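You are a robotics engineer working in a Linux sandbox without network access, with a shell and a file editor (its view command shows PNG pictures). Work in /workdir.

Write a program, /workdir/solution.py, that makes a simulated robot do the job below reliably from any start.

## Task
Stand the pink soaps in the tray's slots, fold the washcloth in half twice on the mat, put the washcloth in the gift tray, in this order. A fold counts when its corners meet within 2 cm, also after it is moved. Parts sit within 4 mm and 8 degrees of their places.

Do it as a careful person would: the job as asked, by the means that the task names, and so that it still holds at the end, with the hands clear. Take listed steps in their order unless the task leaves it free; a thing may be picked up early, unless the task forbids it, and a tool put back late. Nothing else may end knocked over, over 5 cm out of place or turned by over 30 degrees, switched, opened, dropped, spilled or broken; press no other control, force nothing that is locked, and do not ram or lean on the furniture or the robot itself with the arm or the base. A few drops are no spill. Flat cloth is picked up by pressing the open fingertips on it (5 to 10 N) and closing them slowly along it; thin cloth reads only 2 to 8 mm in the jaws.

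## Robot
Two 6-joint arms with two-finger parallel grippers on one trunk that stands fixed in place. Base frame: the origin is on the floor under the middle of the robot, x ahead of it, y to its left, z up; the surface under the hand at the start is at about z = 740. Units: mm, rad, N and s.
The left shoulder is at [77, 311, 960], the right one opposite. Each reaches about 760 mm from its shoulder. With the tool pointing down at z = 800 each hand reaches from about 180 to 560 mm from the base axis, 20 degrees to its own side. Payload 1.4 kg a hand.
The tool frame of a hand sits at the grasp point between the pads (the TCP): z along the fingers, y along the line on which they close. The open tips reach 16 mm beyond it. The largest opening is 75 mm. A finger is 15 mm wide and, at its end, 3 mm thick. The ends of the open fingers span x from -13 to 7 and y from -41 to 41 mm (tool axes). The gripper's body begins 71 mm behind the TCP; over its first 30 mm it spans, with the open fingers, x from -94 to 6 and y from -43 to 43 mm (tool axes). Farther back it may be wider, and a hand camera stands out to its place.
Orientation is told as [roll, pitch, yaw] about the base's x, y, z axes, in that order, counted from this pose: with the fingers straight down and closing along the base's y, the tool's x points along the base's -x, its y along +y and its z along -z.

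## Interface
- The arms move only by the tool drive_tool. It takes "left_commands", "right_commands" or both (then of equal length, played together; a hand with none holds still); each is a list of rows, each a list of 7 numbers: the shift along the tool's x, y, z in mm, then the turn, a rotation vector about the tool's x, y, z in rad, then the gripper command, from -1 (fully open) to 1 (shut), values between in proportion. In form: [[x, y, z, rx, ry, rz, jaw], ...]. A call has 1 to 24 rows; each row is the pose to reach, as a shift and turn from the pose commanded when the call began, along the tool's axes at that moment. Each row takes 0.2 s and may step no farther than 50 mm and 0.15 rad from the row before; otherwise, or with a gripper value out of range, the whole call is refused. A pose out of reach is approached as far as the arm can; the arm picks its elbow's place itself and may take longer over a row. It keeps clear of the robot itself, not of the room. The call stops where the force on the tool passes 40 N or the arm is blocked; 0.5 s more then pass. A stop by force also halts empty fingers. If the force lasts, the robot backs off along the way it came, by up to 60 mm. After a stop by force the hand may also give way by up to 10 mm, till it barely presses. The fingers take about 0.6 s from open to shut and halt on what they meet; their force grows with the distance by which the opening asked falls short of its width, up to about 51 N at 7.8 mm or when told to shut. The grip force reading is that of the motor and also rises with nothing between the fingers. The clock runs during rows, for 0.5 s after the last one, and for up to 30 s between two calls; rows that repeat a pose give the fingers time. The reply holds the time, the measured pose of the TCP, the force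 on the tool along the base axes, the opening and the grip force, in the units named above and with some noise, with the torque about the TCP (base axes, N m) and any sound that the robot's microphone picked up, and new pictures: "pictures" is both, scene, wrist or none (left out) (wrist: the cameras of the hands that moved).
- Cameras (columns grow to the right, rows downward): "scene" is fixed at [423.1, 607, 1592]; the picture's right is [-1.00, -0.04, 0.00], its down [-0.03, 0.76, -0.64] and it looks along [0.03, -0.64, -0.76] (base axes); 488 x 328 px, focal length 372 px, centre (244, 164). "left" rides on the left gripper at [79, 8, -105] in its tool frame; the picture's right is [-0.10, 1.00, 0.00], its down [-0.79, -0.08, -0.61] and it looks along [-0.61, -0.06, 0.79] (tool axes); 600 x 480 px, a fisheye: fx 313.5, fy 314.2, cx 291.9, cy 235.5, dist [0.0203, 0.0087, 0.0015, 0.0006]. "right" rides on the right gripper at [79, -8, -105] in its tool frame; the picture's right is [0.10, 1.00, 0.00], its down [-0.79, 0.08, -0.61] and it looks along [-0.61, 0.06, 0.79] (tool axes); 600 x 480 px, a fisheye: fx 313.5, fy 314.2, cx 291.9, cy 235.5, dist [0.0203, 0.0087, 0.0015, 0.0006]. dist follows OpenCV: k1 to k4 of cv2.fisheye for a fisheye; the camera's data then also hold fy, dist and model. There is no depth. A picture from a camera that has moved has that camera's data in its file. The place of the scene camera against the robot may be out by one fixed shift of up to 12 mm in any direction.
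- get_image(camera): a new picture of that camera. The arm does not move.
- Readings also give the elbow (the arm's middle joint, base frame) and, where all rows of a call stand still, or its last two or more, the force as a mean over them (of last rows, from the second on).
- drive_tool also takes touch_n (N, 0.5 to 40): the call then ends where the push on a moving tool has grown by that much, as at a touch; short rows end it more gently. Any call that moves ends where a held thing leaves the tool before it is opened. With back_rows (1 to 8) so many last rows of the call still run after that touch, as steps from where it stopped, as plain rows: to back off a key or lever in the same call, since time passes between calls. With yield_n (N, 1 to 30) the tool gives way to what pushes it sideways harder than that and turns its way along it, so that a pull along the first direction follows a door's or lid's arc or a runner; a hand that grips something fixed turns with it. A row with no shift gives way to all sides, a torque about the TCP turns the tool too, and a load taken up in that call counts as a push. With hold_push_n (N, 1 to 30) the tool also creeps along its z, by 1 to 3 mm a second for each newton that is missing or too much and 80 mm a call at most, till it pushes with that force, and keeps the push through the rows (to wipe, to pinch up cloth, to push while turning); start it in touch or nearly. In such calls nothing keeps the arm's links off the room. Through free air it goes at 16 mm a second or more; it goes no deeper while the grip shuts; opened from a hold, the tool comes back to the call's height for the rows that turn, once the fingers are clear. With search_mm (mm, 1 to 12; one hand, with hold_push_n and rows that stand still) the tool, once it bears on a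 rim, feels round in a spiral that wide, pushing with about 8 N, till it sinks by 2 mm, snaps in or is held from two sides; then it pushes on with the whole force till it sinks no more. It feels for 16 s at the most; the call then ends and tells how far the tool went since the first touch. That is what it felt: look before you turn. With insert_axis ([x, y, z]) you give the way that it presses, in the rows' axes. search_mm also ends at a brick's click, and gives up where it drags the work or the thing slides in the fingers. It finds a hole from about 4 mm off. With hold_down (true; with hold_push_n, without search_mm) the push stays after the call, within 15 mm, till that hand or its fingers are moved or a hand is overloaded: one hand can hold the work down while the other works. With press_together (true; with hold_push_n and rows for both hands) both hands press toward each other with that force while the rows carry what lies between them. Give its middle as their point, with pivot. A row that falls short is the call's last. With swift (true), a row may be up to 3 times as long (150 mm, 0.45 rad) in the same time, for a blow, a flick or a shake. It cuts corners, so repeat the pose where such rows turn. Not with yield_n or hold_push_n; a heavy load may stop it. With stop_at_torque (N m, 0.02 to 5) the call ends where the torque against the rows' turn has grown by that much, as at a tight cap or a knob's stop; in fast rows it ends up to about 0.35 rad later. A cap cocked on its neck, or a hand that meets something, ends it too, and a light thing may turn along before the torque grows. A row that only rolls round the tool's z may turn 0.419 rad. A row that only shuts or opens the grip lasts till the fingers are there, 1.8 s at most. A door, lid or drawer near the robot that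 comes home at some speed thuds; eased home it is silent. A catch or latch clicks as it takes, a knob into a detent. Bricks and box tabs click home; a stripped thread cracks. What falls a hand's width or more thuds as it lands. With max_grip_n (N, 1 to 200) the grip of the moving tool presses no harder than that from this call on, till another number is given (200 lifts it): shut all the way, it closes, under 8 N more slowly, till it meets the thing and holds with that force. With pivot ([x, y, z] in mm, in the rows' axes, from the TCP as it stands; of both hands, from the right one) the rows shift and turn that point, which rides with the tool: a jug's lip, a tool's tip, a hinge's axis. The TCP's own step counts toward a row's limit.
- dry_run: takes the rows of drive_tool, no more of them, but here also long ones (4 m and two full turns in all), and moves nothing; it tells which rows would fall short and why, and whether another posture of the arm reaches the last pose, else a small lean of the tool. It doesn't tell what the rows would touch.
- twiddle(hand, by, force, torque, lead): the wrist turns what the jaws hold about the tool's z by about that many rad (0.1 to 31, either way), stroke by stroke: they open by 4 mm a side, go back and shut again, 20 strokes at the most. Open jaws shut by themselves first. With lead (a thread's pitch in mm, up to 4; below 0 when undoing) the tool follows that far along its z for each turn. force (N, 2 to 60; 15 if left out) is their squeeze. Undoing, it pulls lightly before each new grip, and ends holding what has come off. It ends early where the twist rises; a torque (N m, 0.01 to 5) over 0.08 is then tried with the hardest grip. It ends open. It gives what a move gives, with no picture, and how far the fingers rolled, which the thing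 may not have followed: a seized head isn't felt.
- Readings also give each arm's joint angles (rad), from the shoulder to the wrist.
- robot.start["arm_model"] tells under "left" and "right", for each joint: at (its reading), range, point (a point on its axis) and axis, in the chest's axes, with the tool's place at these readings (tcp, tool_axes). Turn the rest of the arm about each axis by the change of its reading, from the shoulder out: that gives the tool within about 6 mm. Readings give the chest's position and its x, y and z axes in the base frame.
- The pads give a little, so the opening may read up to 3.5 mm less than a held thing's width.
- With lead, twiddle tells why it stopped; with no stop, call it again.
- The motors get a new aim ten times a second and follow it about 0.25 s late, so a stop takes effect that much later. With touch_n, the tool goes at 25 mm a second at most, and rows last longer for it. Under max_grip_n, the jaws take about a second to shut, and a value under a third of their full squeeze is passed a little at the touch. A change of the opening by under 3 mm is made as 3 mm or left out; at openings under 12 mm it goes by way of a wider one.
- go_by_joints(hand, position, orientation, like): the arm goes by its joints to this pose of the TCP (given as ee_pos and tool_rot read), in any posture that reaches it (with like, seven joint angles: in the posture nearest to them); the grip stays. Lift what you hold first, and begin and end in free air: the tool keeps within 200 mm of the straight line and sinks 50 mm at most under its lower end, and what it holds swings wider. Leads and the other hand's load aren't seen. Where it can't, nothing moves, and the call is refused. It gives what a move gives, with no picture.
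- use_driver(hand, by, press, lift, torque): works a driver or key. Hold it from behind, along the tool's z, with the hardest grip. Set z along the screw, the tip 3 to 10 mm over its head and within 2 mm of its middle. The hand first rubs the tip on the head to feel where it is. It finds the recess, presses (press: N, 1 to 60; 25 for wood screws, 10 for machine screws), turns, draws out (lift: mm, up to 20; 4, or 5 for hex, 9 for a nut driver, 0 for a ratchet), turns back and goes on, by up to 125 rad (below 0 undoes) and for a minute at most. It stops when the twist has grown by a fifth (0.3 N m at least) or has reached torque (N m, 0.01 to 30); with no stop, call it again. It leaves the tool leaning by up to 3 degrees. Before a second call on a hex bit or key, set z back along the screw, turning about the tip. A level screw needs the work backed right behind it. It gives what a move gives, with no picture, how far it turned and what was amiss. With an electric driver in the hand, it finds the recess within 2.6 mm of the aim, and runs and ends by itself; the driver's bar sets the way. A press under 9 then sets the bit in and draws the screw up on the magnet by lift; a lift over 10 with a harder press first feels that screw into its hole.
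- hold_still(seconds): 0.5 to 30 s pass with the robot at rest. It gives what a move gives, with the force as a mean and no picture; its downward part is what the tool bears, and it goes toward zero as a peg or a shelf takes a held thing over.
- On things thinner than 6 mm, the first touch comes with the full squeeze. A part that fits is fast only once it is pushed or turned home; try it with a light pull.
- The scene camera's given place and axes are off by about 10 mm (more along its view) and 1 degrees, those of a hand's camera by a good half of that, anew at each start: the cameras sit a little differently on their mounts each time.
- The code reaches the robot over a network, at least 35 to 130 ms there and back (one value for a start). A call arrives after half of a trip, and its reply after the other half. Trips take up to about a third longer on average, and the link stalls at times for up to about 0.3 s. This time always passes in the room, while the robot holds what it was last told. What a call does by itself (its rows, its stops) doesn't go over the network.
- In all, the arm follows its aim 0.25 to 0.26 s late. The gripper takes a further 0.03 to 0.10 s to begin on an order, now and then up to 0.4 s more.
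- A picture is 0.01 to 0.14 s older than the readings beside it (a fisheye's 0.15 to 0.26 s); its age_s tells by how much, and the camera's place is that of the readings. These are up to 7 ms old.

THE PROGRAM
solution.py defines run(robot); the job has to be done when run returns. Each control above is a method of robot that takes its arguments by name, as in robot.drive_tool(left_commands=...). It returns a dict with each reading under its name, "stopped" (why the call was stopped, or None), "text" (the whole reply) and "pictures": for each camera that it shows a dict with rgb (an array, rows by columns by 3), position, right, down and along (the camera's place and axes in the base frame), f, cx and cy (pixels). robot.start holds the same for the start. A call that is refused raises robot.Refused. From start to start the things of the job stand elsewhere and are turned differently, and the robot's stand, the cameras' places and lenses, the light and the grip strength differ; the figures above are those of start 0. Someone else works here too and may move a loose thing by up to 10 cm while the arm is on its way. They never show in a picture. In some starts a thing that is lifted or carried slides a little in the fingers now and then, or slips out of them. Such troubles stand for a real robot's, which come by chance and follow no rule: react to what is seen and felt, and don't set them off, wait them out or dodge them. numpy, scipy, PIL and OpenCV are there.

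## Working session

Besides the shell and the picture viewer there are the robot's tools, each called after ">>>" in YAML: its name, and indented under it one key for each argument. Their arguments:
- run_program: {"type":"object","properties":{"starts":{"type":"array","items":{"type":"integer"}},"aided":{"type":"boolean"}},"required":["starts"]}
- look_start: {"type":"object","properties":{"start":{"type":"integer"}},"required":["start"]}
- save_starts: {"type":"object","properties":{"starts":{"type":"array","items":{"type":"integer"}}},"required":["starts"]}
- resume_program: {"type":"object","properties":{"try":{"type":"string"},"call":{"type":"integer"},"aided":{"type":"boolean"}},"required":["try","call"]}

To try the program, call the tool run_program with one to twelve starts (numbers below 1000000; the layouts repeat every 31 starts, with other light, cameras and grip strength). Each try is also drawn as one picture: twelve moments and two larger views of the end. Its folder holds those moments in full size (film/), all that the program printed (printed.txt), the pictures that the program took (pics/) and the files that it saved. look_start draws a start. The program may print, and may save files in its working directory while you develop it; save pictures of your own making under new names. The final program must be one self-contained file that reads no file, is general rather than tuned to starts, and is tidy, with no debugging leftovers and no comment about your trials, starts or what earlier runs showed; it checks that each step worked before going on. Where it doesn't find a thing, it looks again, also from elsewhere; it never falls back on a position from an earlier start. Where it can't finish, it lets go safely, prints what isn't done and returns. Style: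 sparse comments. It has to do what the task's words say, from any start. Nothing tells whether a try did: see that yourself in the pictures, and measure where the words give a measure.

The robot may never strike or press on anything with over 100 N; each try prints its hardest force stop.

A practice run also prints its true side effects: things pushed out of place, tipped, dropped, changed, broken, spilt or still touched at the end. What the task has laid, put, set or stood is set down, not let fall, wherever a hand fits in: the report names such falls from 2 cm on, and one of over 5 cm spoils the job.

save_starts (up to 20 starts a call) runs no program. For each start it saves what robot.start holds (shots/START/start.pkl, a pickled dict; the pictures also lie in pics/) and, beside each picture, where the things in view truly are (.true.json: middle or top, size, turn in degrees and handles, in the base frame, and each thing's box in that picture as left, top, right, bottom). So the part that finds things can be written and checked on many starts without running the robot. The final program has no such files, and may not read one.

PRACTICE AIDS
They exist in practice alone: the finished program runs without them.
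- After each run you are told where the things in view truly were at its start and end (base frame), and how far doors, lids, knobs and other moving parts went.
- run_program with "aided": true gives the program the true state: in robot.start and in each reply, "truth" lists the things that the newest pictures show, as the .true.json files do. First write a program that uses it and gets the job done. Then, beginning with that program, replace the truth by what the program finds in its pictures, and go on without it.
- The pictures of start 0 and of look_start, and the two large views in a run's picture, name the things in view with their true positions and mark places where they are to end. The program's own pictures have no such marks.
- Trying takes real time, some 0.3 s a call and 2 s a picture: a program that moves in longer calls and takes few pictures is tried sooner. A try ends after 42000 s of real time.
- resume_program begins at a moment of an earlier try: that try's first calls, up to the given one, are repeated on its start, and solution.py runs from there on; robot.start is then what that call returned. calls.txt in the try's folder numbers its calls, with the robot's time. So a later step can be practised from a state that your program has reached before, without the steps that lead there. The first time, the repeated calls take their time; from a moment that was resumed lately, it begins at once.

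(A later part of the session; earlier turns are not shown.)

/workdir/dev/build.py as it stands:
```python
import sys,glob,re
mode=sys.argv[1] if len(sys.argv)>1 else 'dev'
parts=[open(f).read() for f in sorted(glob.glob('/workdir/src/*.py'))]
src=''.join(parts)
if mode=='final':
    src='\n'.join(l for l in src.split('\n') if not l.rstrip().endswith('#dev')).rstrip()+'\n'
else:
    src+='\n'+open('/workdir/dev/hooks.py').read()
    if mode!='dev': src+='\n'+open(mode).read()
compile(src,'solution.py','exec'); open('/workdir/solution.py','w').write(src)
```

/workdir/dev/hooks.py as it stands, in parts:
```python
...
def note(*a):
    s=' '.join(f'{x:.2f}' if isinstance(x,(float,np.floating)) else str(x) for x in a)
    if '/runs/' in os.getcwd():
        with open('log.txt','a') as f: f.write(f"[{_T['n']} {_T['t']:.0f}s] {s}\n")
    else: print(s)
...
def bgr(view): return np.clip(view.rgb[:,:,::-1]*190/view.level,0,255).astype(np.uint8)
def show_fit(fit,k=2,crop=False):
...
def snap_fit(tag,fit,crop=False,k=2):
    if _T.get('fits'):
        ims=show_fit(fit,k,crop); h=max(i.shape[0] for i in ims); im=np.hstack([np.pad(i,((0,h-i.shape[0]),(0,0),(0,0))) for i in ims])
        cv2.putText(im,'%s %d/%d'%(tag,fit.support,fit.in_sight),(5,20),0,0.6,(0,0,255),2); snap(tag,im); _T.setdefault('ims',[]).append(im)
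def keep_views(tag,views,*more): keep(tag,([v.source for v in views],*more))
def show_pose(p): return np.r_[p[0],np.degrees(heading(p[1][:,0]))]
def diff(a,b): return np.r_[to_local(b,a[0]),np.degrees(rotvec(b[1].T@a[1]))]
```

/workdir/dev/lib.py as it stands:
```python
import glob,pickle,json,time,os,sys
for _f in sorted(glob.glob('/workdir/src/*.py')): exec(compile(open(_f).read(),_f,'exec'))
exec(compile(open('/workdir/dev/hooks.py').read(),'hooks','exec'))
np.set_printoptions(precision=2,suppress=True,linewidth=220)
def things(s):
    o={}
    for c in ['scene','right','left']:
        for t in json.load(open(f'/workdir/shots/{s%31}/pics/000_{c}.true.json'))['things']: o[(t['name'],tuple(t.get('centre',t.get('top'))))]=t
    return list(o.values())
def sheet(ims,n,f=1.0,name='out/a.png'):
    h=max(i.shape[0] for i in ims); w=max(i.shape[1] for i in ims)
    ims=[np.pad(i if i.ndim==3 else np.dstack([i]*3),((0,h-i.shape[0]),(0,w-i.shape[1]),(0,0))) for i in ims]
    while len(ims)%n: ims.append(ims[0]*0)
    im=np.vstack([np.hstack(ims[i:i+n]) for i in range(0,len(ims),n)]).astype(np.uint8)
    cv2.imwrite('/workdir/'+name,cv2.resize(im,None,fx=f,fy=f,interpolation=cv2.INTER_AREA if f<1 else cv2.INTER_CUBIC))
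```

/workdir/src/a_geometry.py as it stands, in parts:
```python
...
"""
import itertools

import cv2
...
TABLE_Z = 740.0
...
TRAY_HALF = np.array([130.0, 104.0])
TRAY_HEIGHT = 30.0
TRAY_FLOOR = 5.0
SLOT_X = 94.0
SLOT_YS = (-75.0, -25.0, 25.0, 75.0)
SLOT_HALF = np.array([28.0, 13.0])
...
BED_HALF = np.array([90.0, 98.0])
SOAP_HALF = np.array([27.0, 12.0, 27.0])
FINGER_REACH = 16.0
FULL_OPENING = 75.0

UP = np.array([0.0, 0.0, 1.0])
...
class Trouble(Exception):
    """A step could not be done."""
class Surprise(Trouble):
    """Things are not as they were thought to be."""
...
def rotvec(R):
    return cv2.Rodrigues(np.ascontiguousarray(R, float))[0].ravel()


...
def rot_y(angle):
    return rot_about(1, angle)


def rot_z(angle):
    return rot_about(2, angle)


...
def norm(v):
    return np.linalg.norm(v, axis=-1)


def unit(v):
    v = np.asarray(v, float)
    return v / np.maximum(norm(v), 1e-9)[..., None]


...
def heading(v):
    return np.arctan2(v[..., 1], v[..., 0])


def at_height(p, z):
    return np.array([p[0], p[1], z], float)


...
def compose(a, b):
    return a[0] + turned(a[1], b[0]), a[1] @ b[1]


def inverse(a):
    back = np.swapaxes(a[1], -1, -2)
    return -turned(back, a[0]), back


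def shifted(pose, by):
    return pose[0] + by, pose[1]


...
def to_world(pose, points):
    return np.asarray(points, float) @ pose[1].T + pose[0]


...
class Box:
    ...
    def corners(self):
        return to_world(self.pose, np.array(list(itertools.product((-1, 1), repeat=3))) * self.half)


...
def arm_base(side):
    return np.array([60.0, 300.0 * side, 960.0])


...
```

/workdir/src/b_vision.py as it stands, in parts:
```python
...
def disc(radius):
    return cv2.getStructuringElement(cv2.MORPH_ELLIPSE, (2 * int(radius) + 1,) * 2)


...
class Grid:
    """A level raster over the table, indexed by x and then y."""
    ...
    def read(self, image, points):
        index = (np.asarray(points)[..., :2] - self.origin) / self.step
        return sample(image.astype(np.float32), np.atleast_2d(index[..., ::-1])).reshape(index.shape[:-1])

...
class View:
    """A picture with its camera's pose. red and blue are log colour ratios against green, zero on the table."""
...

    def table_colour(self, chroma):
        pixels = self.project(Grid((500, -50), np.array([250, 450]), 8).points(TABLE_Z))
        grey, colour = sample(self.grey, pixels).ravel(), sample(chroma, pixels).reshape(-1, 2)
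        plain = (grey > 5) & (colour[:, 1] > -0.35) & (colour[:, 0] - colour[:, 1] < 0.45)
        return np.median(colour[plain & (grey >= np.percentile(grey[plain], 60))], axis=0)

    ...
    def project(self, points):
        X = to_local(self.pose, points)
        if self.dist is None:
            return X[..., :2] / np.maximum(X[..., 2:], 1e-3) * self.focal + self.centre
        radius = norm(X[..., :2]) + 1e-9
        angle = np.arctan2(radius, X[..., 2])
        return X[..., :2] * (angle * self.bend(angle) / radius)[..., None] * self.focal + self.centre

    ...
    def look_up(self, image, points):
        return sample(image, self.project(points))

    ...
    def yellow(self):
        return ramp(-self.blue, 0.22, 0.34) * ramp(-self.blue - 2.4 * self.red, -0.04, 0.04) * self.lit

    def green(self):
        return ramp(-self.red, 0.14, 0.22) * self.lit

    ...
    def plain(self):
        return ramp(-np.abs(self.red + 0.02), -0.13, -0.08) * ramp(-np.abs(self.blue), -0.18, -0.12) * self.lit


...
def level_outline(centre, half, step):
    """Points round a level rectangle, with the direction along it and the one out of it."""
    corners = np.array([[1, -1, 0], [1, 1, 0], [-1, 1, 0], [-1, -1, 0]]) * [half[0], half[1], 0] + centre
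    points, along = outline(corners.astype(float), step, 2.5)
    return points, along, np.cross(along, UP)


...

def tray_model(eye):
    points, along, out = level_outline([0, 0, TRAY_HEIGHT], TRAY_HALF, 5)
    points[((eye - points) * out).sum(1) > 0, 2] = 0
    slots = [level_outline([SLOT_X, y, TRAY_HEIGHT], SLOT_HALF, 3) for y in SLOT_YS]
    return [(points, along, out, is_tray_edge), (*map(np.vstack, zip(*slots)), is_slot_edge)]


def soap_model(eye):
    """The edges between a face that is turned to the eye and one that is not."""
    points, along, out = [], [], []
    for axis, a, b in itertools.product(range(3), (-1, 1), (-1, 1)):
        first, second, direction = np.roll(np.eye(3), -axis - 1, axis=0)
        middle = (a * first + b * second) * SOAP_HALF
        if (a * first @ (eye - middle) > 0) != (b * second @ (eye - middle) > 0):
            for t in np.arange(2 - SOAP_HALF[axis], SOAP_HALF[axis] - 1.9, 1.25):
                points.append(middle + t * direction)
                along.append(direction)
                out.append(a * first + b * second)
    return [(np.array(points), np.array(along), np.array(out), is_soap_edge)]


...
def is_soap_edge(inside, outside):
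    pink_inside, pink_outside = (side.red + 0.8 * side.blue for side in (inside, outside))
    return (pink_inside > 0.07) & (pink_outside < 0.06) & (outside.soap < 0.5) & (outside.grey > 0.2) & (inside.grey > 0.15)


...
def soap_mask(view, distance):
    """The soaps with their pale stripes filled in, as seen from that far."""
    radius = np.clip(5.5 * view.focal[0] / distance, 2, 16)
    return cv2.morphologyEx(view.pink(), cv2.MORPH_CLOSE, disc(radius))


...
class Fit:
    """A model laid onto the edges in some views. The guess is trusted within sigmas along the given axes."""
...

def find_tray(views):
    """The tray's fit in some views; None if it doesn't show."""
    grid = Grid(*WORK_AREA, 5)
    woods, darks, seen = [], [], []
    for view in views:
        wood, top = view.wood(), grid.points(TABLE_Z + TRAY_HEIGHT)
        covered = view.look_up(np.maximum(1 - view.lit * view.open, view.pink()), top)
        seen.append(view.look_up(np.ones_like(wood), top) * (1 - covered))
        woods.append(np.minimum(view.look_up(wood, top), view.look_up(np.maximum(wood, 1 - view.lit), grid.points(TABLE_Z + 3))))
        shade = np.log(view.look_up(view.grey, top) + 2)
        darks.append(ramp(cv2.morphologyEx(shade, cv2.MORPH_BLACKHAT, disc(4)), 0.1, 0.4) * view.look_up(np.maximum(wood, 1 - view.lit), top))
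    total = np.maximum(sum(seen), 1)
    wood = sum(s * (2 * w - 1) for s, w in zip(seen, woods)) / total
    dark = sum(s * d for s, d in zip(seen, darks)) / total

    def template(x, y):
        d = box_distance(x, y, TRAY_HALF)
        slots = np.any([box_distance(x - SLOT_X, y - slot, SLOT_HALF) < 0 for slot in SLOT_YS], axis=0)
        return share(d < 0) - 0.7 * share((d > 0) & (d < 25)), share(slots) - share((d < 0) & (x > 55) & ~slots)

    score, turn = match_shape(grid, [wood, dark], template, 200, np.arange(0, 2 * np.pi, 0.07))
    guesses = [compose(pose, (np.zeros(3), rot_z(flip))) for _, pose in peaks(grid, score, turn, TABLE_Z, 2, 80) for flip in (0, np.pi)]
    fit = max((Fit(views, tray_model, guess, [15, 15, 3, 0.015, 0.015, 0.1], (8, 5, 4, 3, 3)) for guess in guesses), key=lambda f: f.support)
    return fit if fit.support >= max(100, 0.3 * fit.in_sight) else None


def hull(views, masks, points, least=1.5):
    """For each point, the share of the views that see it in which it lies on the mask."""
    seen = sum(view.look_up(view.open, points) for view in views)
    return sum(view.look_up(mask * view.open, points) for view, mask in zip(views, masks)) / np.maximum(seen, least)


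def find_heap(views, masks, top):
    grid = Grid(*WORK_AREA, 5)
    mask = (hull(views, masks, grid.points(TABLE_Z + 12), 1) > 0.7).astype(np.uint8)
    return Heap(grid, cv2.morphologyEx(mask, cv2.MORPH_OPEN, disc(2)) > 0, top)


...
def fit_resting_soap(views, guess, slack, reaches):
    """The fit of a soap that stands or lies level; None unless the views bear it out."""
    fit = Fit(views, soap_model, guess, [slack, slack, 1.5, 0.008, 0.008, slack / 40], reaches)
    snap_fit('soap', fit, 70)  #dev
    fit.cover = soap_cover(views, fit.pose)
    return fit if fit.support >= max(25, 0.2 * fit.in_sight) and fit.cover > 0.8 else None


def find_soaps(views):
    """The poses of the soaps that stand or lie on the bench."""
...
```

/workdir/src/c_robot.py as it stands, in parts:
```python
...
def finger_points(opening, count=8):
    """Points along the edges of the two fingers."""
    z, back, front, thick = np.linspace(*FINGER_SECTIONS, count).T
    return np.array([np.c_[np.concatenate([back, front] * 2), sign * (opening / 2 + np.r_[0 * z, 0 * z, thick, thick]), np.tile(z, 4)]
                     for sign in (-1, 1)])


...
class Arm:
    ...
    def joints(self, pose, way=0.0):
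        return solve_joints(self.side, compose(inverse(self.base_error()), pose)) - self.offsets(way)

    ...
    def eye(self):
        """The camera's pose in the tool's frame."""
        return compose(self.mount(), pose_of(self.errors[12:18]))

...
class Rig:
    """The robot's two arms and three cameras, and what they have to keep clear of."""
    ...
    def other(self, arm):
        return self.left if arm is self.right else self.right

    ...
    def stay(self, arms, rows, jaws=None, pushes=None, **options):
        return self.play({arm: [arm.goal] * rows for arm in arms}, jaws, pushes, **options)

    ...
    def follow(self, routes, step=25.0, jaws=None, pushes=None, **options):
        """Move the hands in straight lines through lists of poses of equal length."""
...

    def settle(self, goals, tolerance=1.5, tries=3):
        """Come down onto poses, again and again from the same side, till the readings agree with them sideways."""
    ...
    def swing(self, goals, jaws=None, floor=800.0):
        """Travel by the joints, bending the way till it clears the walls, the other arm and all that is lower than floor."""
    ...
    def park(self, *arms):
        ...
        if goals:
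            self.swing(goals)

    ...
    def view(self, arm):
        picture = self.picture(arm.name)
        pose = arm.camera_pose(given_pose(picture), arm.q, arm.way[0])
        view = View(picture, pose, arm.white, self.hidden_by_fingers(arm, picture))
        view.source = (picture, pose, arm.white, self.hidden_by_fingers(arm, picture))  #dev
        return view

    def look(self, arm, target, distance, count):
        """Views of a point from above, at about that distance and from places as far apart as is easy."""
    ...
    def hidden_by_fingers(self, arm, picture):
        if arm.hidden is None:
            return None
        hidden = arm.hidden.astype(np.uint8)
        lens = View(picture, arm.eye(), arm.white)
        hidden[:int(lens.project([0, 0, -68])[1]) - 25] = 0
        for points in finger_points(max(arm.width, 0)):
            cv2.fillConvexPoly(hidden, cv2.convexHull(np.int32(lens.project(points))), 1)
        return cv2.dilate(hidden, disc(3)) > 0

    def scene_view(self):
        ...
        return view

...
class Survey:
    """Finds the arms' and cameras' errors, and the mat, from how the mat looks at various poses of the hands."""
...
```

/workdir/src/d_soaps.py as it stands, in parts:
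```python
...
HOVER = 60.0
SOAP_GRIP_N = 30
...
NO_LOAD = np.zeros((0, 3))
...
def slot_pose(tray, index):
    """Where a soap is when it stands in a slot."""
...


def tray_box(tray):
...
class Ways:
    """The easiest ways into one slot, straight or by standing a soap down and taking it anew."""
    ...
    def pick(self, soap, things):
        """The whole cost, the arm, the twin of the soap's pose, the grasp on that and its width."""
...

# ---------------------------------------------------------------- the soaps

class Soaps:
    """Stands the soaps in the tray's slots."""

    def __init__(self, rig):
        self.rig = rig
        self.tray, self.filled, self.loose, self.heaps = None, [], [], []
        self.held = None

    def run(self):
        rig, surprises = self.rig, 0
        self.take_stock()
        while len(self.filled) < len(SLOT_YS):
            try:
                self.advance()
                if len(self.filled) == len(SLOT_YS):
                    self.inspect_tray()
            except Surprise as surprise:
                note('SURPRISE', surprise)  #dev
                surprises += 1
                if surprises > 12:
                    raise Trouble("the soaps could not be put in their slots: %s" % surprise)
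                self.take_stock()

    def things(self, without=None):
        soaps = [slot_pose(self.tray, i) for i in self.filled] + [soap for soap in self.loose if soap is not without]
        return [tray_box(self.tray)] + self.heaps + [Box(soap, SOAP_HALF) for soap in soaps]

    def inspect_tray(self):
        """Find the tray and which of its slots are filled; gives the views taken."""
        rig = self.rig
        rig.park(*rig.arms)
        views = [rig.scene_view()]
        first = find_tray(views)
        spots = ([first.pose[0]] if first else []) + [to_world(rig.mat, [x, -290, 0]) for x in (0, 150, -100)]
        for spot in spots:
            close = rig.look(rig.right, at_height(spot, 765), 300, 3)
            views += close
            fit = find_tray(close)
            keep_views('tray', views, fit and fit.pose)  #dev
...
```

View /workdir/out/a.png

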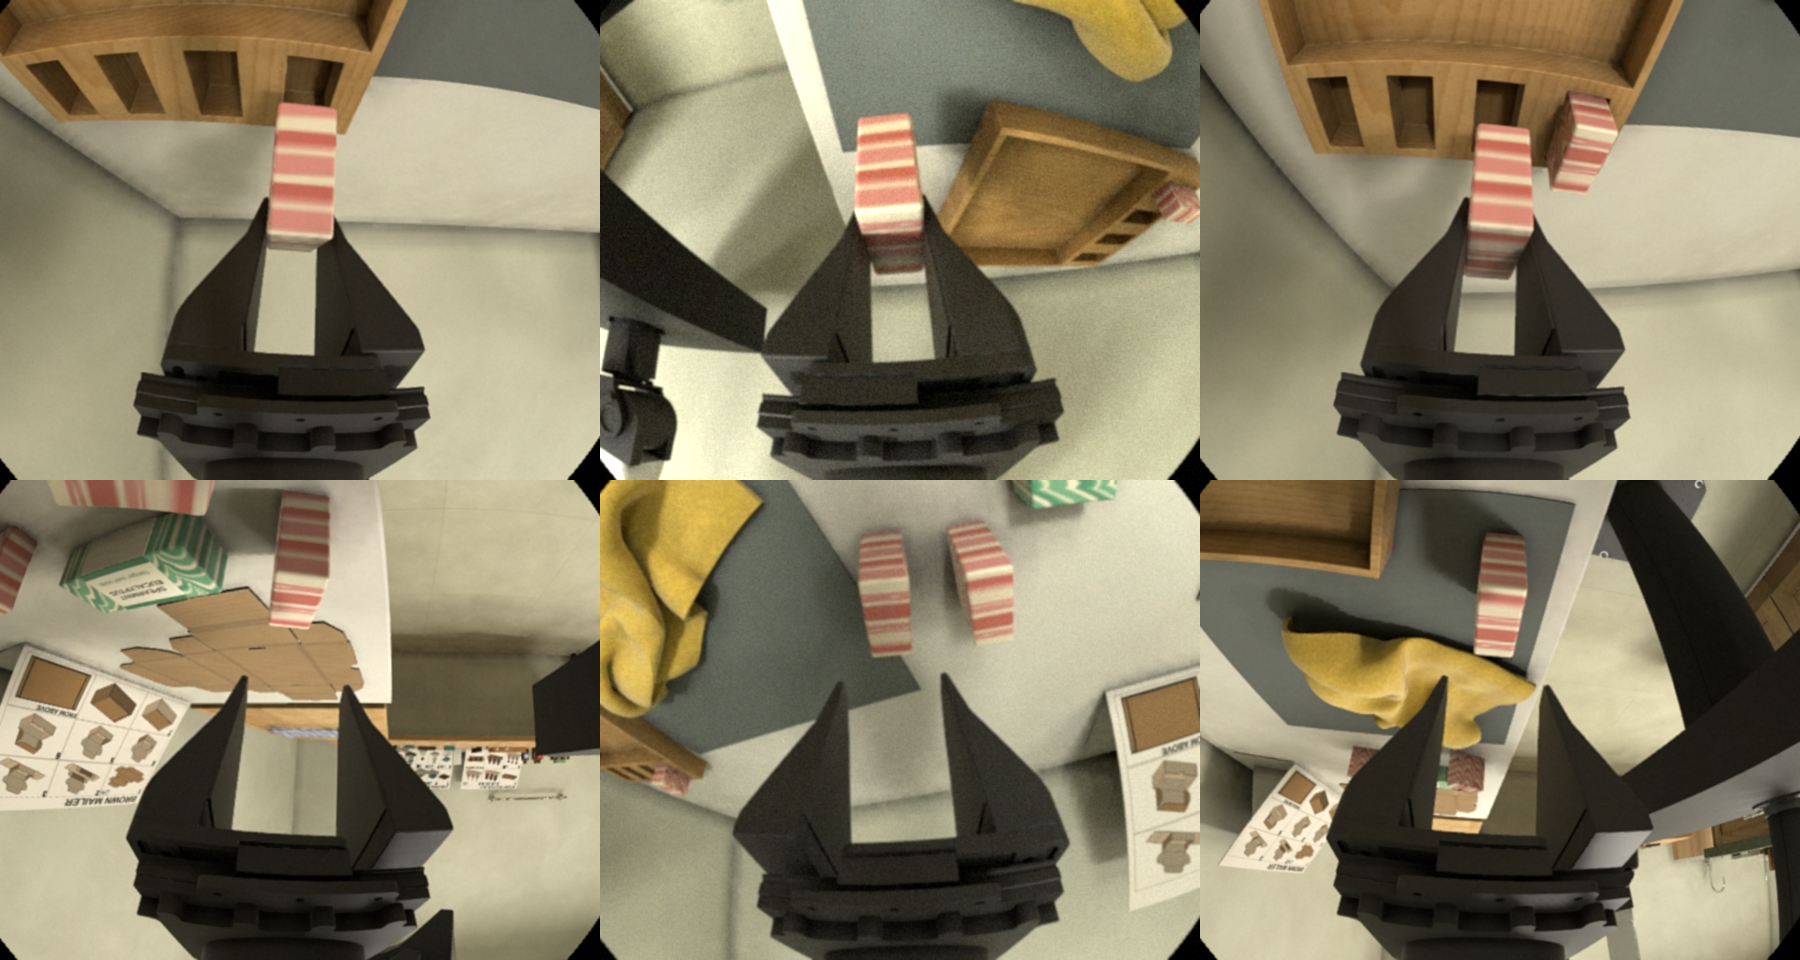

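```bash
cd /workdir; python3 - <<'E'
import re
s=open('src/b_vision.py').read()
s=s.replace('''def tray_model(eye):
    points, along, out = level_outline([0, 0, TRAY_HEIGHT], TRAY_HALF, 5)
    points[((eye - points) * out).sum(1) > 0, 2] = 0
    slots = [level_outline([SLOT_X, y, TRAY_HEIGHT], SLOT_HALF, 3) for y in SLOT_YS]
    return [(points, along, out, is_tray_edge), (*map(np.vstack, zip(*slots)), is_slot_edge)]
''','''def tray_model(eye, filled=()):
    points, along, out = level_outline([0, 0, TRAY_HEIGHT], TRAY_HALF, 5)
    points[((eye - points) * out).sum(1) > 0, 2] = 0
    slots = [(*level_outline([SLOT_X, y, TRAY_HEIGHT], SLOT_HALF, 3), is_slot_edge) for i, y in enumerate(SLOT_YS) if i not in filled]
    return [(points, along, out, is_tray_edge)] + slots
''')
s=s.replace('''    """The edges between a face that is turned to the eye and one that is not."""
    points, along, out = [], [], []
    for axis, a, b in itertools.product(range(3), (-1, 1), (-1, 1)):
        first, second, direction = np.roll(np.eye(3), -axis - 1, axis=0)
        middle = (a * first + b * second) * SOAP_HALF
        if (a * first @ (eye - middle) > 0) != (b * second @ (eye - middle) > 0):
            for t in np.arange(2 - SOAP_HALF[axis], SOAP_HALF[axis] - 1.9, 1.25):
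                points.append(middle + t * direction)
                along.append(direction)
                out.append(a * first + b * second)
''','''    """The rounded edges between a face that is turned to the eye and one that is not."""
    points, along, out = [], [], []
    for axis, a, b in itertools.product(range(3), (-1, 1), (-1, 1)):
        first, second, direction = np.roll(np.eye(3), -axis - 1, axis=0)
        middle = (a * first + b * second) * (SOAP_HALF - SOAP_ROUNDING)
        if (a * first @ (eye - middle) > 0) != (b * second @ (eye - middle) > 0):
            normal = unit(np.cross(direction, eye - middle))
            normal *= np.sign(normal @ (a * first + b * second))
            for t in np.arange(3 - SOAP_HALF[axis], SOAP_HALF[axis] - 2.9, 1.2):
                points.append(middle + SOAP_ROUNDING * normal + t * direction)
                along.append(direction)
                out.append(normal)
''')
open('src/b_vision.py','w').write(s)
s=open('src/a_geometry.py').read()
s=s.replace("SOAP_HALF = np.array([27.0, 12.0, 27.0])\n","SOAP_HALF = np.array([27.0, 12.0, 27.0])\nSOAP_ROUNDING = 2.0\n")
open('src/a_geometry.py','w').write(s)
E
cat > dev/t21.py <<'E'
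exec(open('/workdir/dev/lib.py').read())
ims=[]
for f in sorted(glob.glob('runs/032_start0/k0*_over.pkl'))[:6]:
    d=pickle.load(open(f,'rb')); v=View(*d[0][0]); c=np.int32(v.project(compose(d[1],d[2])[0])); 
    ims.append(cv2.resize(np.pad(bgr(v),((110,110),(0,0),(0,0)))[c[1]:c[1]+220,c[0]-50:c[0]+50],None,fx=3,fy=3,interpolation=cv2.INTER_CUBIC))
for f in sorted(glob.glob('runs/032_start0/k0*_hover.pkl'))[:6]:
    d=pickle.load(open(f,'rb')); v=View(*d[0][0]); c=np.int32(v.project(d[1][0])); 
    ims.append(cv2.resize(np.pad(bgr(v),((110,110),(0,0),(0,0)))[c[1]+20:c[1]+200,c[0]-50:c[0]+50],None,fx=3,fy=3,interpolation=cv2.INTER_CUBIC))
sheet(ims,6,1.0)
E
python3 dev/t21.py
```

```text
(no output)
```

View /workdir/out/a.png

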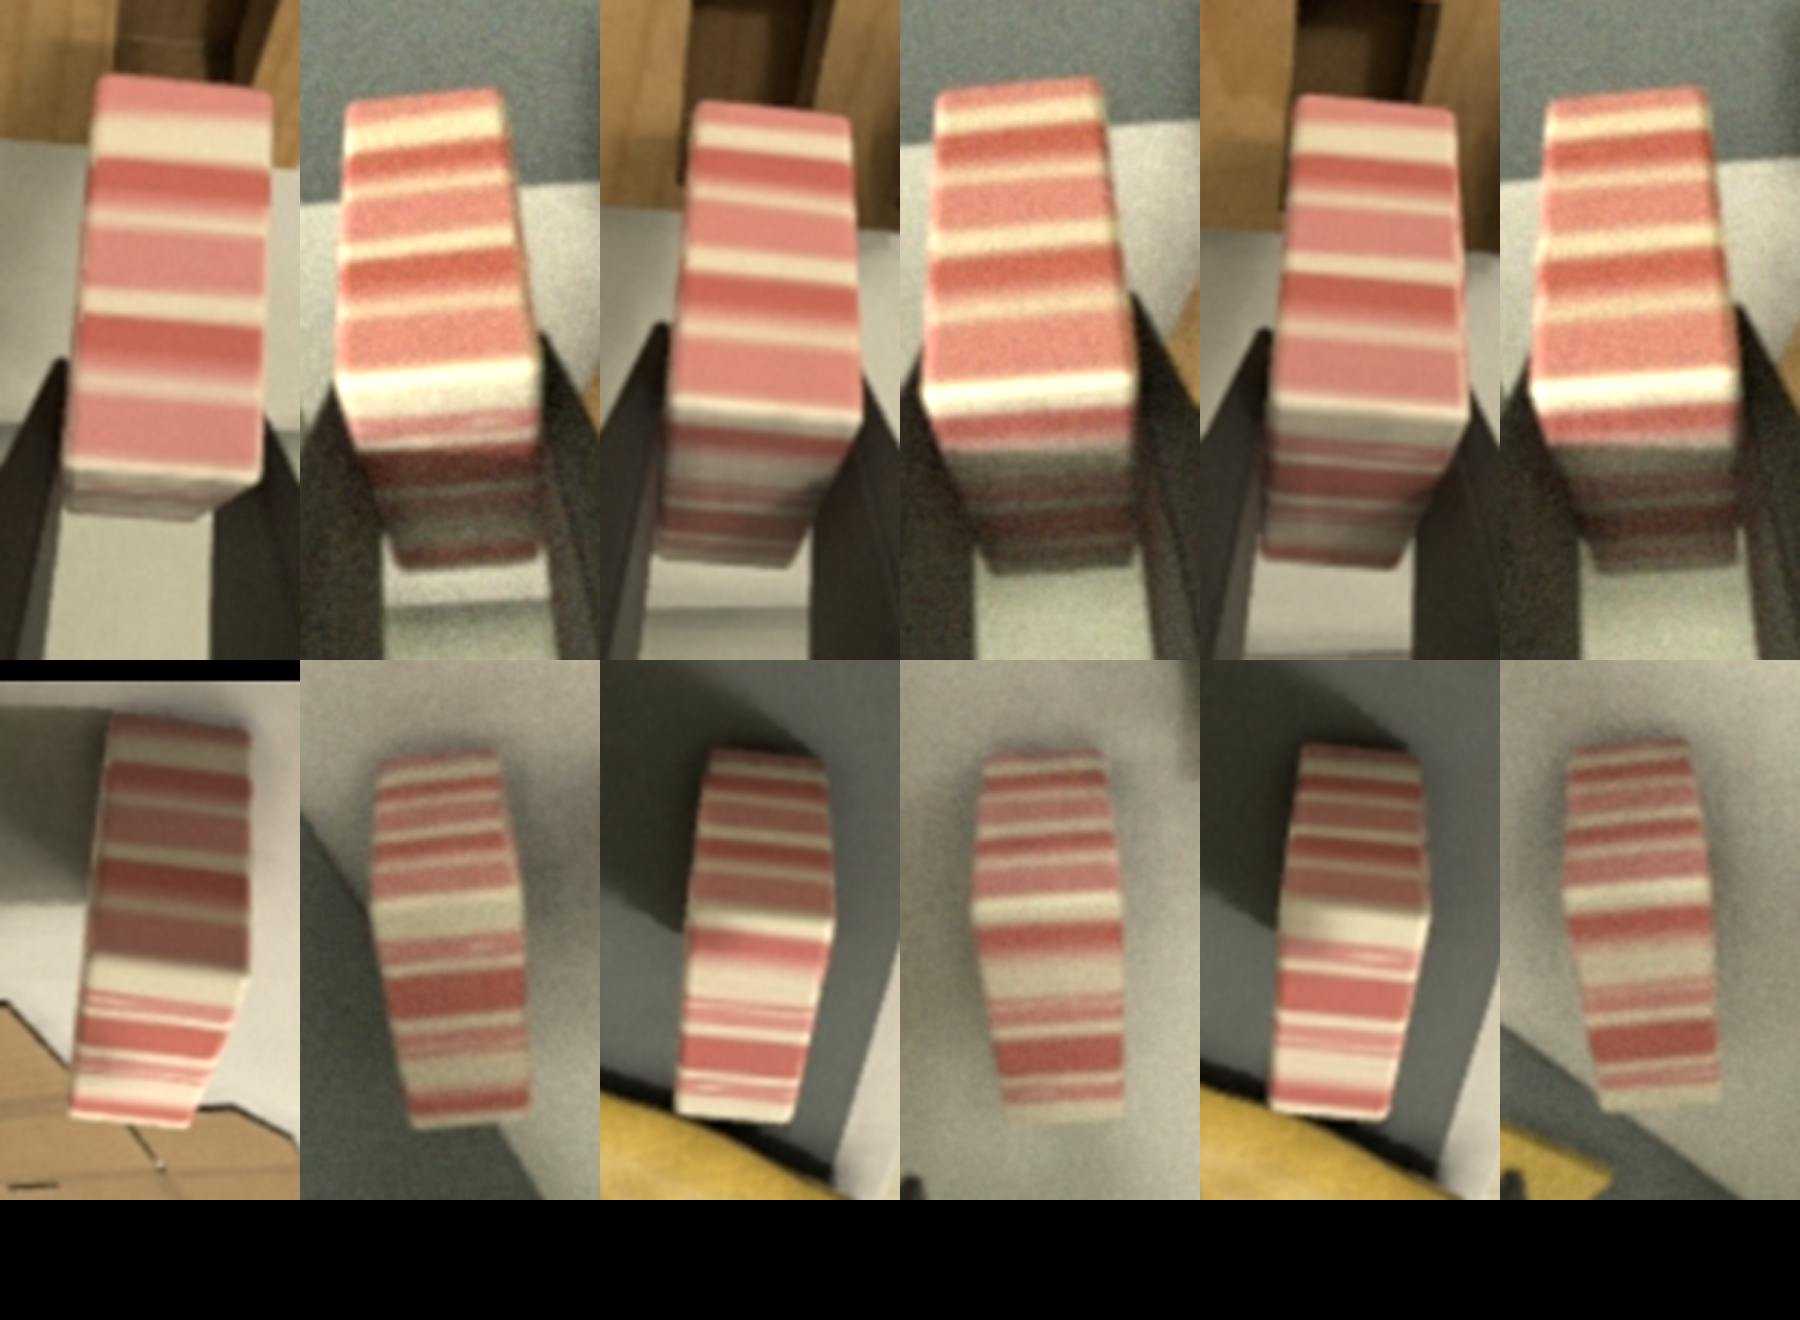

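```bash
cd /workdir; python3 - <<'E'
s=open('src/b_vision.py').read()
s=s.replace('''    """The rounded edges between a face that is turned to the eye and one that is not."""''','''    """The rounded edges between a face that is turned to the eye and one that is not; the top's pale ends count less."""''')
s=s.replace("for t in np.arange(3 - SOAP_HALF[axis], SOAP_HALF[axis] - 2.9, 1.2):","for t in np.arange(3 - SOAP_HALF[axis], SOAP_HALF[axis] - 2.9, 1.2 if axis != 1 else 3.0 if middle[2] > 0 else 0.75):")
s=s.replace("    return (pink_inside > 0.07) & (pink_outside < 0.06) & (outside.soap < 0.5) & (outside.grey > 0.2) & (inside.grey > 0.15)",
"    return (pink_inside > 0.07) & (inside.grey > 0.15) & (pink_outside < np.maximum(0.06, 0.4 * pink_inside)) & (outside.soap < 0.5)")
s=s.replace("[slack, slack, 1.5, 0.008, 0.008, slack / 40]","[slack, slack, 0.4, 0.002, 0.002, slack / 40]")
open('src/b_vision.py','w').write(s)
E
cat > dev/t22.py <<'E'
exec(open('/workdir/dev/lib.py').read())
ims=[]
H=sorted(glob.glob('runs/032_start0/k0*_hover.pkl'))[:7]; C=sorted(glob.glob('runs/032_start0/k0*_closed.pkl'))[:7]; O=sorted(glob.glob('runs/032_start0/k0*_over.pkl'))[:7]
for h,c,o in zip(H,C,O):
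    d=pickle.load(open(h,'rb')); v=View(*d[0][0]); g=(at_height(d[1][0],769 if abs(d[1][0][2]-769)<0.01 else 767),rot_z(heading(d[1][1][:,0])))
    f=fit_resting_soap([v],g,4,(14,9,6,4,3,3)); print('hover',diff(f.pose,g),f.support,f.in_sight); ims+=show_fit(f,2,110)
    d=pickle.load(open(c,'rb')); v=View(*d[0][0][:3]); arm=d[1]; ih=compose(inverse(arm),f.pose); ih=(ih[0]*[1,0,1],d[2][1])
    for tag,(v,arm) in (('closed',(v,arm)),('over',(lambda e:(View(*e[0][0][:3]),e[1]))(pickle.load(open(o,'rb'))))):
        g=compose(arm,ih)
        for sig in ([2,0.7,2,0.005,0.01,0.005],[6,0.7,6,0.005,0.15,0.005]):
            k=Fit([v],soap_model,g,sig,(12,7,4,3,3),arm[1]); print('   ',tag,diff(k.pose,g),k.support,k.in_sight,end='')
            if tag=='over' and sig[0]==2: ims+=show_fit(k,2,110)
        print()
sheet(ims[0::2]+ims[1::2],7,0.6)
E
python3 dev/t22.py
```

```text
hover [-0.   -0.1  -0.03 -0.02  0.01 -1.91] 145 196
    closed [-4.1  -0.15  2.7  -0.01 -0.53 -0.26] 107 196    closed [-1.35  0.49  1.49 -0.01 -4.56 -0.02] 92 196
    over [-1.38  0.33 -0.19 -0.    0.07  0.01] 86 196    over [-2.41  0.33  1.1  -0.   -4.72  0.02] 86 196
hover [ 0.17  0.07  0.02  0.04  0.   -1.12] 153 196
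    closed [-0.46  0.4  -0.18 -0.07  0.03  0.03] 97 196    closed [-0.59  0.43  0.01 -0.09  0.06  0.04] 100 196
    over [-0.31 -0.39  0.47 -0.32  0.08  0.17] 98 196    over [-0.68 -0.38  1.39 -0.13  3.18  0.16] 89 196
hover [ 0.5  -0.24 -0.02 -0.   -0.01  0.38] 138 196
    closed [-0.81  0.52  0.23 -0.26 -0.14 -0.49] 109 196    closed [-1.32  0.38  0.67 -0.02 -2.29 -0.48] 104 196
    over [-0.87 -0.16 -0.54 -0.08 -0.01 -0.64] 89 196    over [-4.16 -0.1   2.67  0.06 11.88 -0.39] 95 196
hover [-0.8   0.38 -0.31  0.01  0.   -2.16] 150 196
    closed [-0.37  0.69 -0.07 -0.11  0.09 -0.01] 89 196    closed [ 0.24  0.69 -0.57 -0.09  4.56 -0.02] 92 196
    over [-1.12 -1.11  1.34 -0.16 -0.05  0.08] 81 196    over [-1.27 -1.09  1.5  -0.19 -0.39  0.09] 83 196
hover [-0.58 -1.23 -0.15 -0.01 -0.01  0.68] 139 196
    closed [-0.02  0.3  -0.88 -0.34  0.09 -0.53] 92 196    closed [-0.3   0.25 -0.46 -0.22  1.88 -0.44] 91 196
    over [-1.18  0.27  0.12 -0.06  0.01 -0.53] 105 196    over [-1.25  0.28  0.21 -0.07  0.18 -0.54] 108 196
hover [-2.66 -1.3  -0.34 -0.02  0.01 -0.88] 145 196
    closed [ 1.05  0.36  0.58  0.01 -0.06  0.07] 92 196    closed [ 1.2   0.36  0.26 -0.02 -1.01  0.07] 92 196
    over [ 1.51 -0.64  1.81  0.06 -0.11  0.05] 86 196    over [ 1.58 -0.65  1.59 -0.02 -1.08  0.06] 85 196
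hover [-0.2  -0.69 -0.07  0.   -0.01  0.35] 140 196
    closed [ 0.54  0.39 -1.39  0.04  0.08 -0.39] 99 196    closed [ 0.26  0.37 -0.97  0.05  1.43 -0.39] 102 196
    over [-0.95 -0.14 -0.3  -0.01  0.11 -0.51] 87 196    over [-0.98 -0.07 -0.25  0.04  0.36 -0.44] 88 196
```

View /workdir/out/a.png

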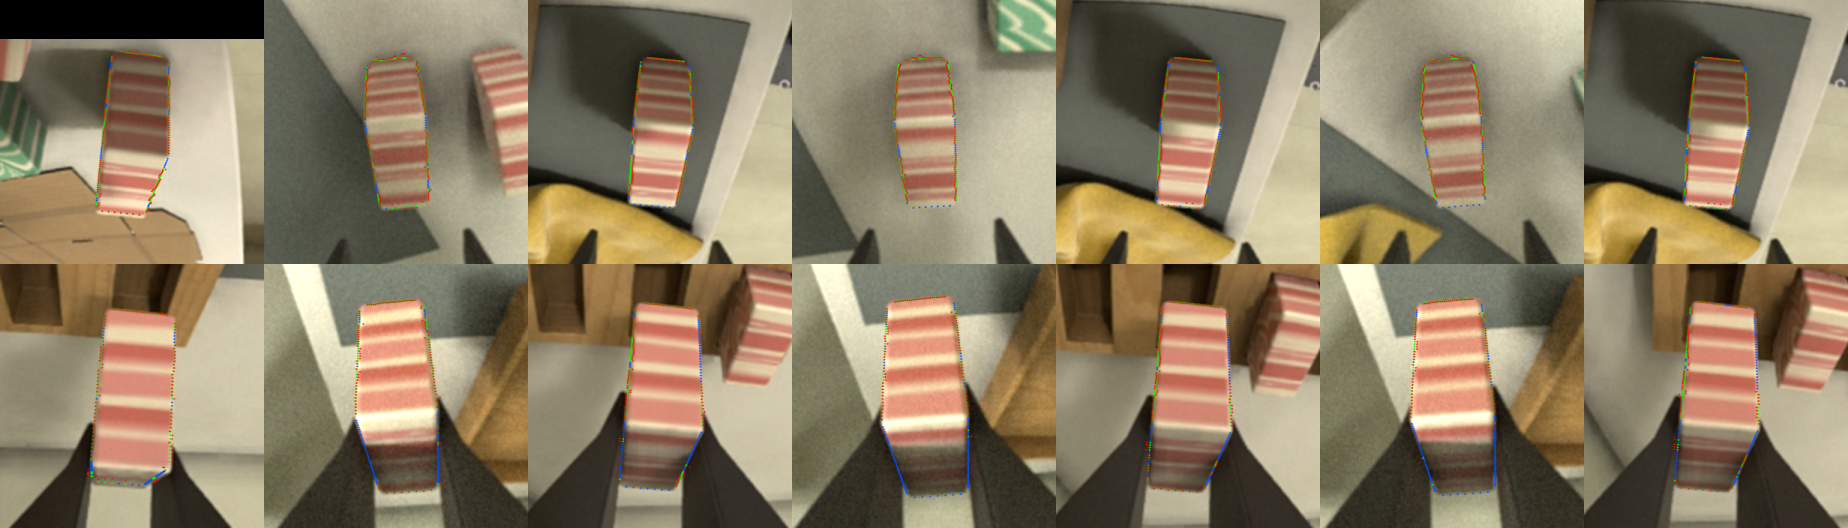

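```bash
cd /workdir; python3 - <<'E'
s=open('src/b_vision.py').read()
s=s.replace('''def find_tray(views):
    """The tray's fit in some views; None if it doesn't show."""''','''def find_tray(views, before=None, filled=()):
    """The tray's fit in some views; None if it doesn't show. Filled slots hide which way round it is, so it keeps that."""''')
s=s.replace('''    fit = max((Fit(views, tray_model, guess, [15, 15, 3, 0.015, 0.015, 0.1], (8, 5, 4, 3, 3)) for guess in guesses), key=lambda f: f.support)
''','''    guesses = [guess for guess in guesses if not filled or guess[1][:, 0] @ before[1][:, 0] >= 0]
    model = functools.partial(tray_model, filled=filled)
    fit = max((Fit(views, model, guess, [15, 15, 3, 0.015, 0.015, 0.1], (8, 5, 4, 3, 3)) for guess in guesses), key=lambda f: f.support)
''')
open('src/b_vision.py','w').write(s)
s=open('src/a_geometry.py').read()
s=s.replace("import itertools\n","import functools\nimport itertools\n")
open('src/a_geometry.py','w').write(s)

s=open('src/c_robot.py').read()
s=s.replace('''        view = View(picture, pose, arm.white, self.hidden_by_fingers(arm, picture))
        view.source = (picture, pose, arm.white, self.hidden_by_fingers(arm, picture))  #dev
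''','''        view = View(picture, pose, arm.white, self.hidden_by_fingers(arm, picture))
        view.source = (picture, pose, arm.white, self.hidden_by_fingers(arm, picture))  #dev
''')
s=s.replace('''        for points in finger_points(max(arm.width, 0)):
            cv2.fillConvexPoly(hidden, cv2.convexHull(np.int32(lens.project(points))), 1)
''','''        for points in filter(len, [*finger_points(max(arm.width, 0)), arm.load]):
            cv2.fillConvexPoly(hidden, cv2.convexHull(np.int32(lens.project(points))), 1)
''')
open('src/c_robot.py','w').write(s)

s=open('src/b_vision.py').read()
s=s.replace('''    def table_colour(self, chroma):''','''    def unmasked(self):
        view = copy.copy(self)
        view.open = np.ones_like(self.open)
        return view

    def table_colour(self, chroma):''')
open('src/b_vision.py','w').write(s)
s=open('src/a_geometry.py').read()
s=s.replace("import functools\n","import copy\nimport functools\n")
open('src/a_geometry.py','w').write(s)

s=open('src/d_soaps.py').read()
i=s.index('# ---------------------------------------------------------------- the soaps\n')
s=s[:i]+'''# ---------------------------------------------------------------- the soaps

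SLOT_DEPTH = TRAY_HEIGHT - TRAY_FLOOR
SLOT_SEARCH = [(0, 0), (0, 0), (2.5, 0), (-2.5, 0), (0, 2), (0, -2), (5, 0), (-5, 0), (2.5, 2), (-2.5, -2), (2.5, -2), (-2.5, 2)]


class Soaps:
    """Stands the soaps in the tray's slots."""

    def __init__(self, rig):
        self.rig = rig
        self.tray, self.filled, self.loose, self.heaps = None, [], [], []
        self.held = None

    def run(self):
        surprises = 0
        self.take_stock()
        while len(self.filled) < len(SLOT_YS):
            try:
                self.advance()
                if len(self.filled) == len(SLOT_YS):
                    self.inspect_tray()
            except Surprise as surprise:
                note('SURPRISE', surprise)  #dev
                surprises += 1
                if surprises > 14:
                    raise Trouble(str(surprise))
                self.take_stock()

    def things(self, without=None):
        soaps = [slot_pose(self.tray, i) for i in self.filled] + [soap for soap in self.loose if soap is not without]
        return [tray_box(self.tray)] + self.heaps + [Box(soap, SOAP_HALF) for soap in soaps]

    def inspect_tray(self):
        """Find the tray and which of its slots are filled; gives the views taken."""
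        rig = self.rig
        rig.park(*rig.arms)
        views = [rig.scene_view()]
        first = find_tray(views, self.tray, self.filled)
        spots = [pose[0] for pose in (first and first.pose, self.tray) if pose]
        for spot in spots + [to_world(rig.mat, [x, -290, 0]) for x in (0, 150, -100)]:
            close = rig.look(rig.right, at_height(spot, 765), 340, 3)
            views += close
            fit = find_tray(close, self.tray, self.filled) if close else None
            keep_views('tray', views, fit and fit.pose)  #dev
            if fit:
                snap_fit('tray', fit, 260, 1)  #dev
                self.tray = fit.pose
                self.filled = [i for i in range(len(SLOT_YS)) if self.slot_is_filled(close, i)]
                note('tray', show_pose(self.tray), fit.support, fit.in_sight, self.filled)  #dev
                rig.park(rig.right)
                return views
        raise Trouble("the tray was not found")

    def slot_is_filled(self, views, index):
        soap = slot_pose(self.tray, index)
        points = to_world(soap, np.array(list(itertools.product((-20, 0, 20), (-7, 7), (8, 22)))))[None]
        cover = hull(views, [soap_mask(view, norm(view.pose[0] - soap[0])) for view in views], points, 0.5).mean()
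        note('  slot cover', index, cover)  #dev
        return cover > 0.8

    def take_stock(self):
        rig = self.rig
        views = self.inspect_tray()
        wanted = len(SLOT_YS) - len(self.filled) - (self.held is not None)
        outlooks = [(rig.left, -80, 270), (rig.left, 90, 260), (rig.left, 0, 60), (rig.right, 120, -60), (rig.right, -80, -200), (rig.left, 0, 420)]
        for count, (arm, x, y) in enumerate(outlooks):
            rig.park(rig.other(arm))
            views += rig.look(arm, to_world(rig.mat, [x, y, 20]), 330, 2)
            if count:
                self.loose = [soap for soap in find_soaps(views) if all(norm(soap[0] - slot_pose(self.tray, i)[0]) > 20 for i in self.filled)]
                if len(self.loose) >= wanted:
                    break
        keep_views('stock', views, self.tray, self.loose)  #dev
        self.heaps = [find_heap(views, [view.yellow() for view in views], 785),
                      find_heap(views, [cv2.morphologyEx(view.green(), cv2.MORPH_CLOSE, disc(12)) for view in views], 772)]

    def advance(self):
        """Bring one soap into a slot, or a step nearer to it."""
        rig = self.rig
        if not self.loose and self.held is None:
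            raise Surprise("no more soaps were found")
        empty = [i for i in range(len(SLOT_YS)) if i not in self.filled]
        for slot in sorted(empty, key=lambda i: -norm(slot_pose(self.tray, i)[0] - arm_base(-1))):
            ways = Ways(rig, slot_pose(self.tray, slot), self.things())
            if self.held is not None:
                break
            picks = [ways.pick(soap, self.things(soap)) for soap in self.loose]
            best = int(np.argmin([pick[0] for pick in picks]))
            if np.isfinite(picks[best][0]):
                note('PICK slot', slot, picks[best][0], picks[best][1].name, show_pose(picks[best][2]), picks[best][4], np.degrees(np.arccos(-picks[best][3][1][2, 2])))  #dev
                self.loose.pop(best)
                self.take(*picks[best][1:])
                ways.things = self.things()
                break
        else:
            raise Trouble("no soap can be brought to the slots that are still empty")
        arm, width, in_hand = self.held
        target = ways.place(arm, inverse(in_hand), width)
        if target is None:
            raise Trouble("there is nowhere to stand the soap that is held")
        note('PLACE', show_pose(target[0]), target[1])  #dev
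        if target[1]:
            self.insert(target[0], slot)
        else:
            self.stand_down(target[0])

    def take(self, arm, soap, grasp, width):
        rig = self.rig
        rig.park(rig.other(arm))
        rig.swing({arm: arm.joints(shifted(compose(soap, grasp), HOVER * UP))}, {arm: width + 20})
        view = rig.view(arm)
        fit = fit_resting_soap([view], soap, 4, (14, 9, 6, 4, 3, 3))
        keep_views('hover', [view], soap)  #dev
        if fit is None or norm(fit.pose[0] - soap[0]) > 12:
            raise Surprise("a soap is no longer where it was")
        note('hover', diff(fit.pose, soap), fit.support, fit.in_sight, fit.cover)  #dev
        soap = fit.pose
        pose = compose(soap, grasp)
        rig.settle({arm: shifted(pose, 32 * UP)}, 1.5)
        if not rig.follow({arm: [pose]}, 14) or arm.pose[0][2] > pose[0][2] + 9:
            self.withdraw(arm, pose)
            raise Surprise("the fingers met something on the way to a soap")
        rig.stay([arm], 6, {arm: [0] * 6}, max_grip_n=SOAP_GRIP_N)
        note('gripped', arm.width, diff(arm.pose, pose))  #dev
        if abs(arm.width - width + 1) > 4:
            rig.stay([arm], 3, {arm: min(arm.width + 20, FULL_OPENING)})
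            self.withdraw(arm, pose)
            raise Surprise("the fingers missed a soap")
        self.hold(arm, width, self.squared(compose(inverse(arm.pose), soap), grasp))
        self.withdraw(arm, pose)
        self.check_grip()

    @staticmethod
    def squared(in_hand, grasp):
        """A soap's pose in the hand once the fingers have centred it and turned it to their faces."""
        ideal = inverse(grasp)[1]
        return in_hand[0] * [1, 0, 1], rot_y(rotvec(in_hand[1] @ ideal.T)[1]) @ ideal

    def hold(self, arm, width, in_hand):
        self.held, arm.load = (arm, width, in_hand), Box(in_hand, SOAP_HALF).corners()

    def withdraw(self, arm, pose):
        self.rig.follow({arm: [shifted(pose, HOVER * UP)]}, 18, pushes={arm: np.zeros(3)})

    def check_grip(self):
        arm, width, _ = self.held
        if abs(arm.width - width + 1) > 4:
            self.held, arm.load = None, NO_LOAD
            self.rig.stay([arm], 3, {arm: FULL_OPENING})
            raise Surprise("a soap slipped out of the fingers")

    def measure_held(self):
        """Look at the soap in the hand; gives the view and whether it has slid."""
        self.check_grip()
        arm, width, in_hand = self.held
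        view = self.rig.view(arm)
        keep_views('over', [view], arm.pose, in_hand, self.tray)  #dev
        guess, bare = compose(arm.pose, in_hand), [view.unmasked()]
        still = Fit(bare, soap_model, guess, [2, 0.7, 2, 0.005, 0.01, 0.005], (12, 7, 4, 3, 3), arm.pose[1])
        slid = max((Fit(bare, soap_model, shifted(guess, -drop * UP), [6, 0.7, 6, 0.005, 0.12, 0.005], (24, 14, 8, 4, 3, 3), arm.pose[1])
                    for drop in (0, 8)), key=lambda fit: fit.support)
        fit = slid if slid.support > 1.2 * still.support + 8 else still
        snap_fit('held', fit, 130)  #dev
        note('held', diff(still.pose, guess), still.support, 'slid' if fit is slid else '', diff(slid.pose, guess), slid.support)  #dev
        self.hold(arm, width, compose(inverse(arm.pose), fit.pose))
        return view

    def hover_over(self, target):
        """Carry the soap over a place and look at both."""
        arm, _, in_hand = self.held
        self.rig.swing({arm: arm.joints(shifted(compose(target, inverse(in_hand)), HOVER * UP))})
        return self.measure_held()

    def let_go(self, pose):
        arm, width, _ = self.held
        self.rig.stay([arm], 4, {arm: width + 14}, {arm: np.zeros(3)})
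        self.held, arm.load = None, NO_LOAD
        self.withdraw(arm, pose)

    def stand_down(self, target):
        rig, arm = self.rig, self.held[0]
        view = self.hover_over(target)
        around = Grid(target[0], 30, 3).points(TABLE_Z + 2)
        if view.look_up((1 - view.plain()) * view.lit * view.open, around).mean() > 0.2:
            raise Surprise("something lies where a soap was to be stood")
        pose = compose(target, inverse(self.held[2]))
        rig.follow({arm: [shifted(pose, 10 * UP)]}, 18)
        rig.follow({arm: [pose]}, 6, pushes={arm: -2.5 * UP})
        soap = compose(arm.pose, self.held[2])
        note('stood', diff(soap, target))  #dev
        self.let_go(pose)
        self.loose.append((at_height(soap[0], target[0][2]), rot_z(heading(soap[1][:, 0]))))

    def insert(self, target, slot):
        rig, arm = self.rig, self.held[0]
        model = functools.partial(tray_model, filled=self.filled)
        for offset in SLOT_SEARCH:
            view = self.hover_over(target)
            fit = Fit([view], model, self.tray, [4, 4, 1.5, 0.005, 0.005, 0.02], (10, 6, 4, 3, 3))
            snap_fit('slot', fit, False, 1)  #dev
            note('slot', offset, diff(fit.pose, self.tray), fit.support, fit.in_sight)  #dev
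            if fit.support < max(25, 0.25 * fit.in_sight):
                raise Surprise("the tray is no longer where it was")
            place = compose(compose(fit.pose, compose(inverse(self.tray), target)), (np.array([*offset, 0.0]), np.eye(3)))
            pose = compose(place, inverse(self.held[2]))
            rig.settle({arm: shifted(pose, (SLOT_DEPTH + 5) * UP)}, 0.7, 4)
            entered = rig.follow({arm: [shifted(pose, (SLOT_DEPTH - 12) * UP)]}, 6) and arm.pose[0][2] < pose[0][2] + SLOT_DEPTH - 5.5
            note('entering', diff(compose(arm.pose, self.held[2]), place), arm.force)  #dev
            if entered and rig.follow({arm: [pose]}, 6, pushes={arm: -3 * UP}) and arm.pose[0][2] < pose[0][2] + 6:
                note('seated', diff(compose(arm.pose, self.held[2]), place), arm.force)  #dev
                self.check_grip()
                self.let_go(pose)
                if not self.slot_is_filled([rig.view(arm)], slot):
                    raise Surprise("a soap did not stay in its slot")
                self.filled.append(slot)
                return
            self.withdraw(arm, pose)
        raise Surprise("a soap does not go into its slot")


'''
open('src/d_soaps.py','w').write(s)
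E
cat > exp/e20.py <<'E'
def run(robot):
    rig=Rig(robot); Survey(rig).run()
    try: Soaps(rig).run()
    except Trouble as t: note('TROUBLE',t); print(t)
    note('end')
E
python3 dev/build.py exp/e20.py; nproc
```

```text
2
```

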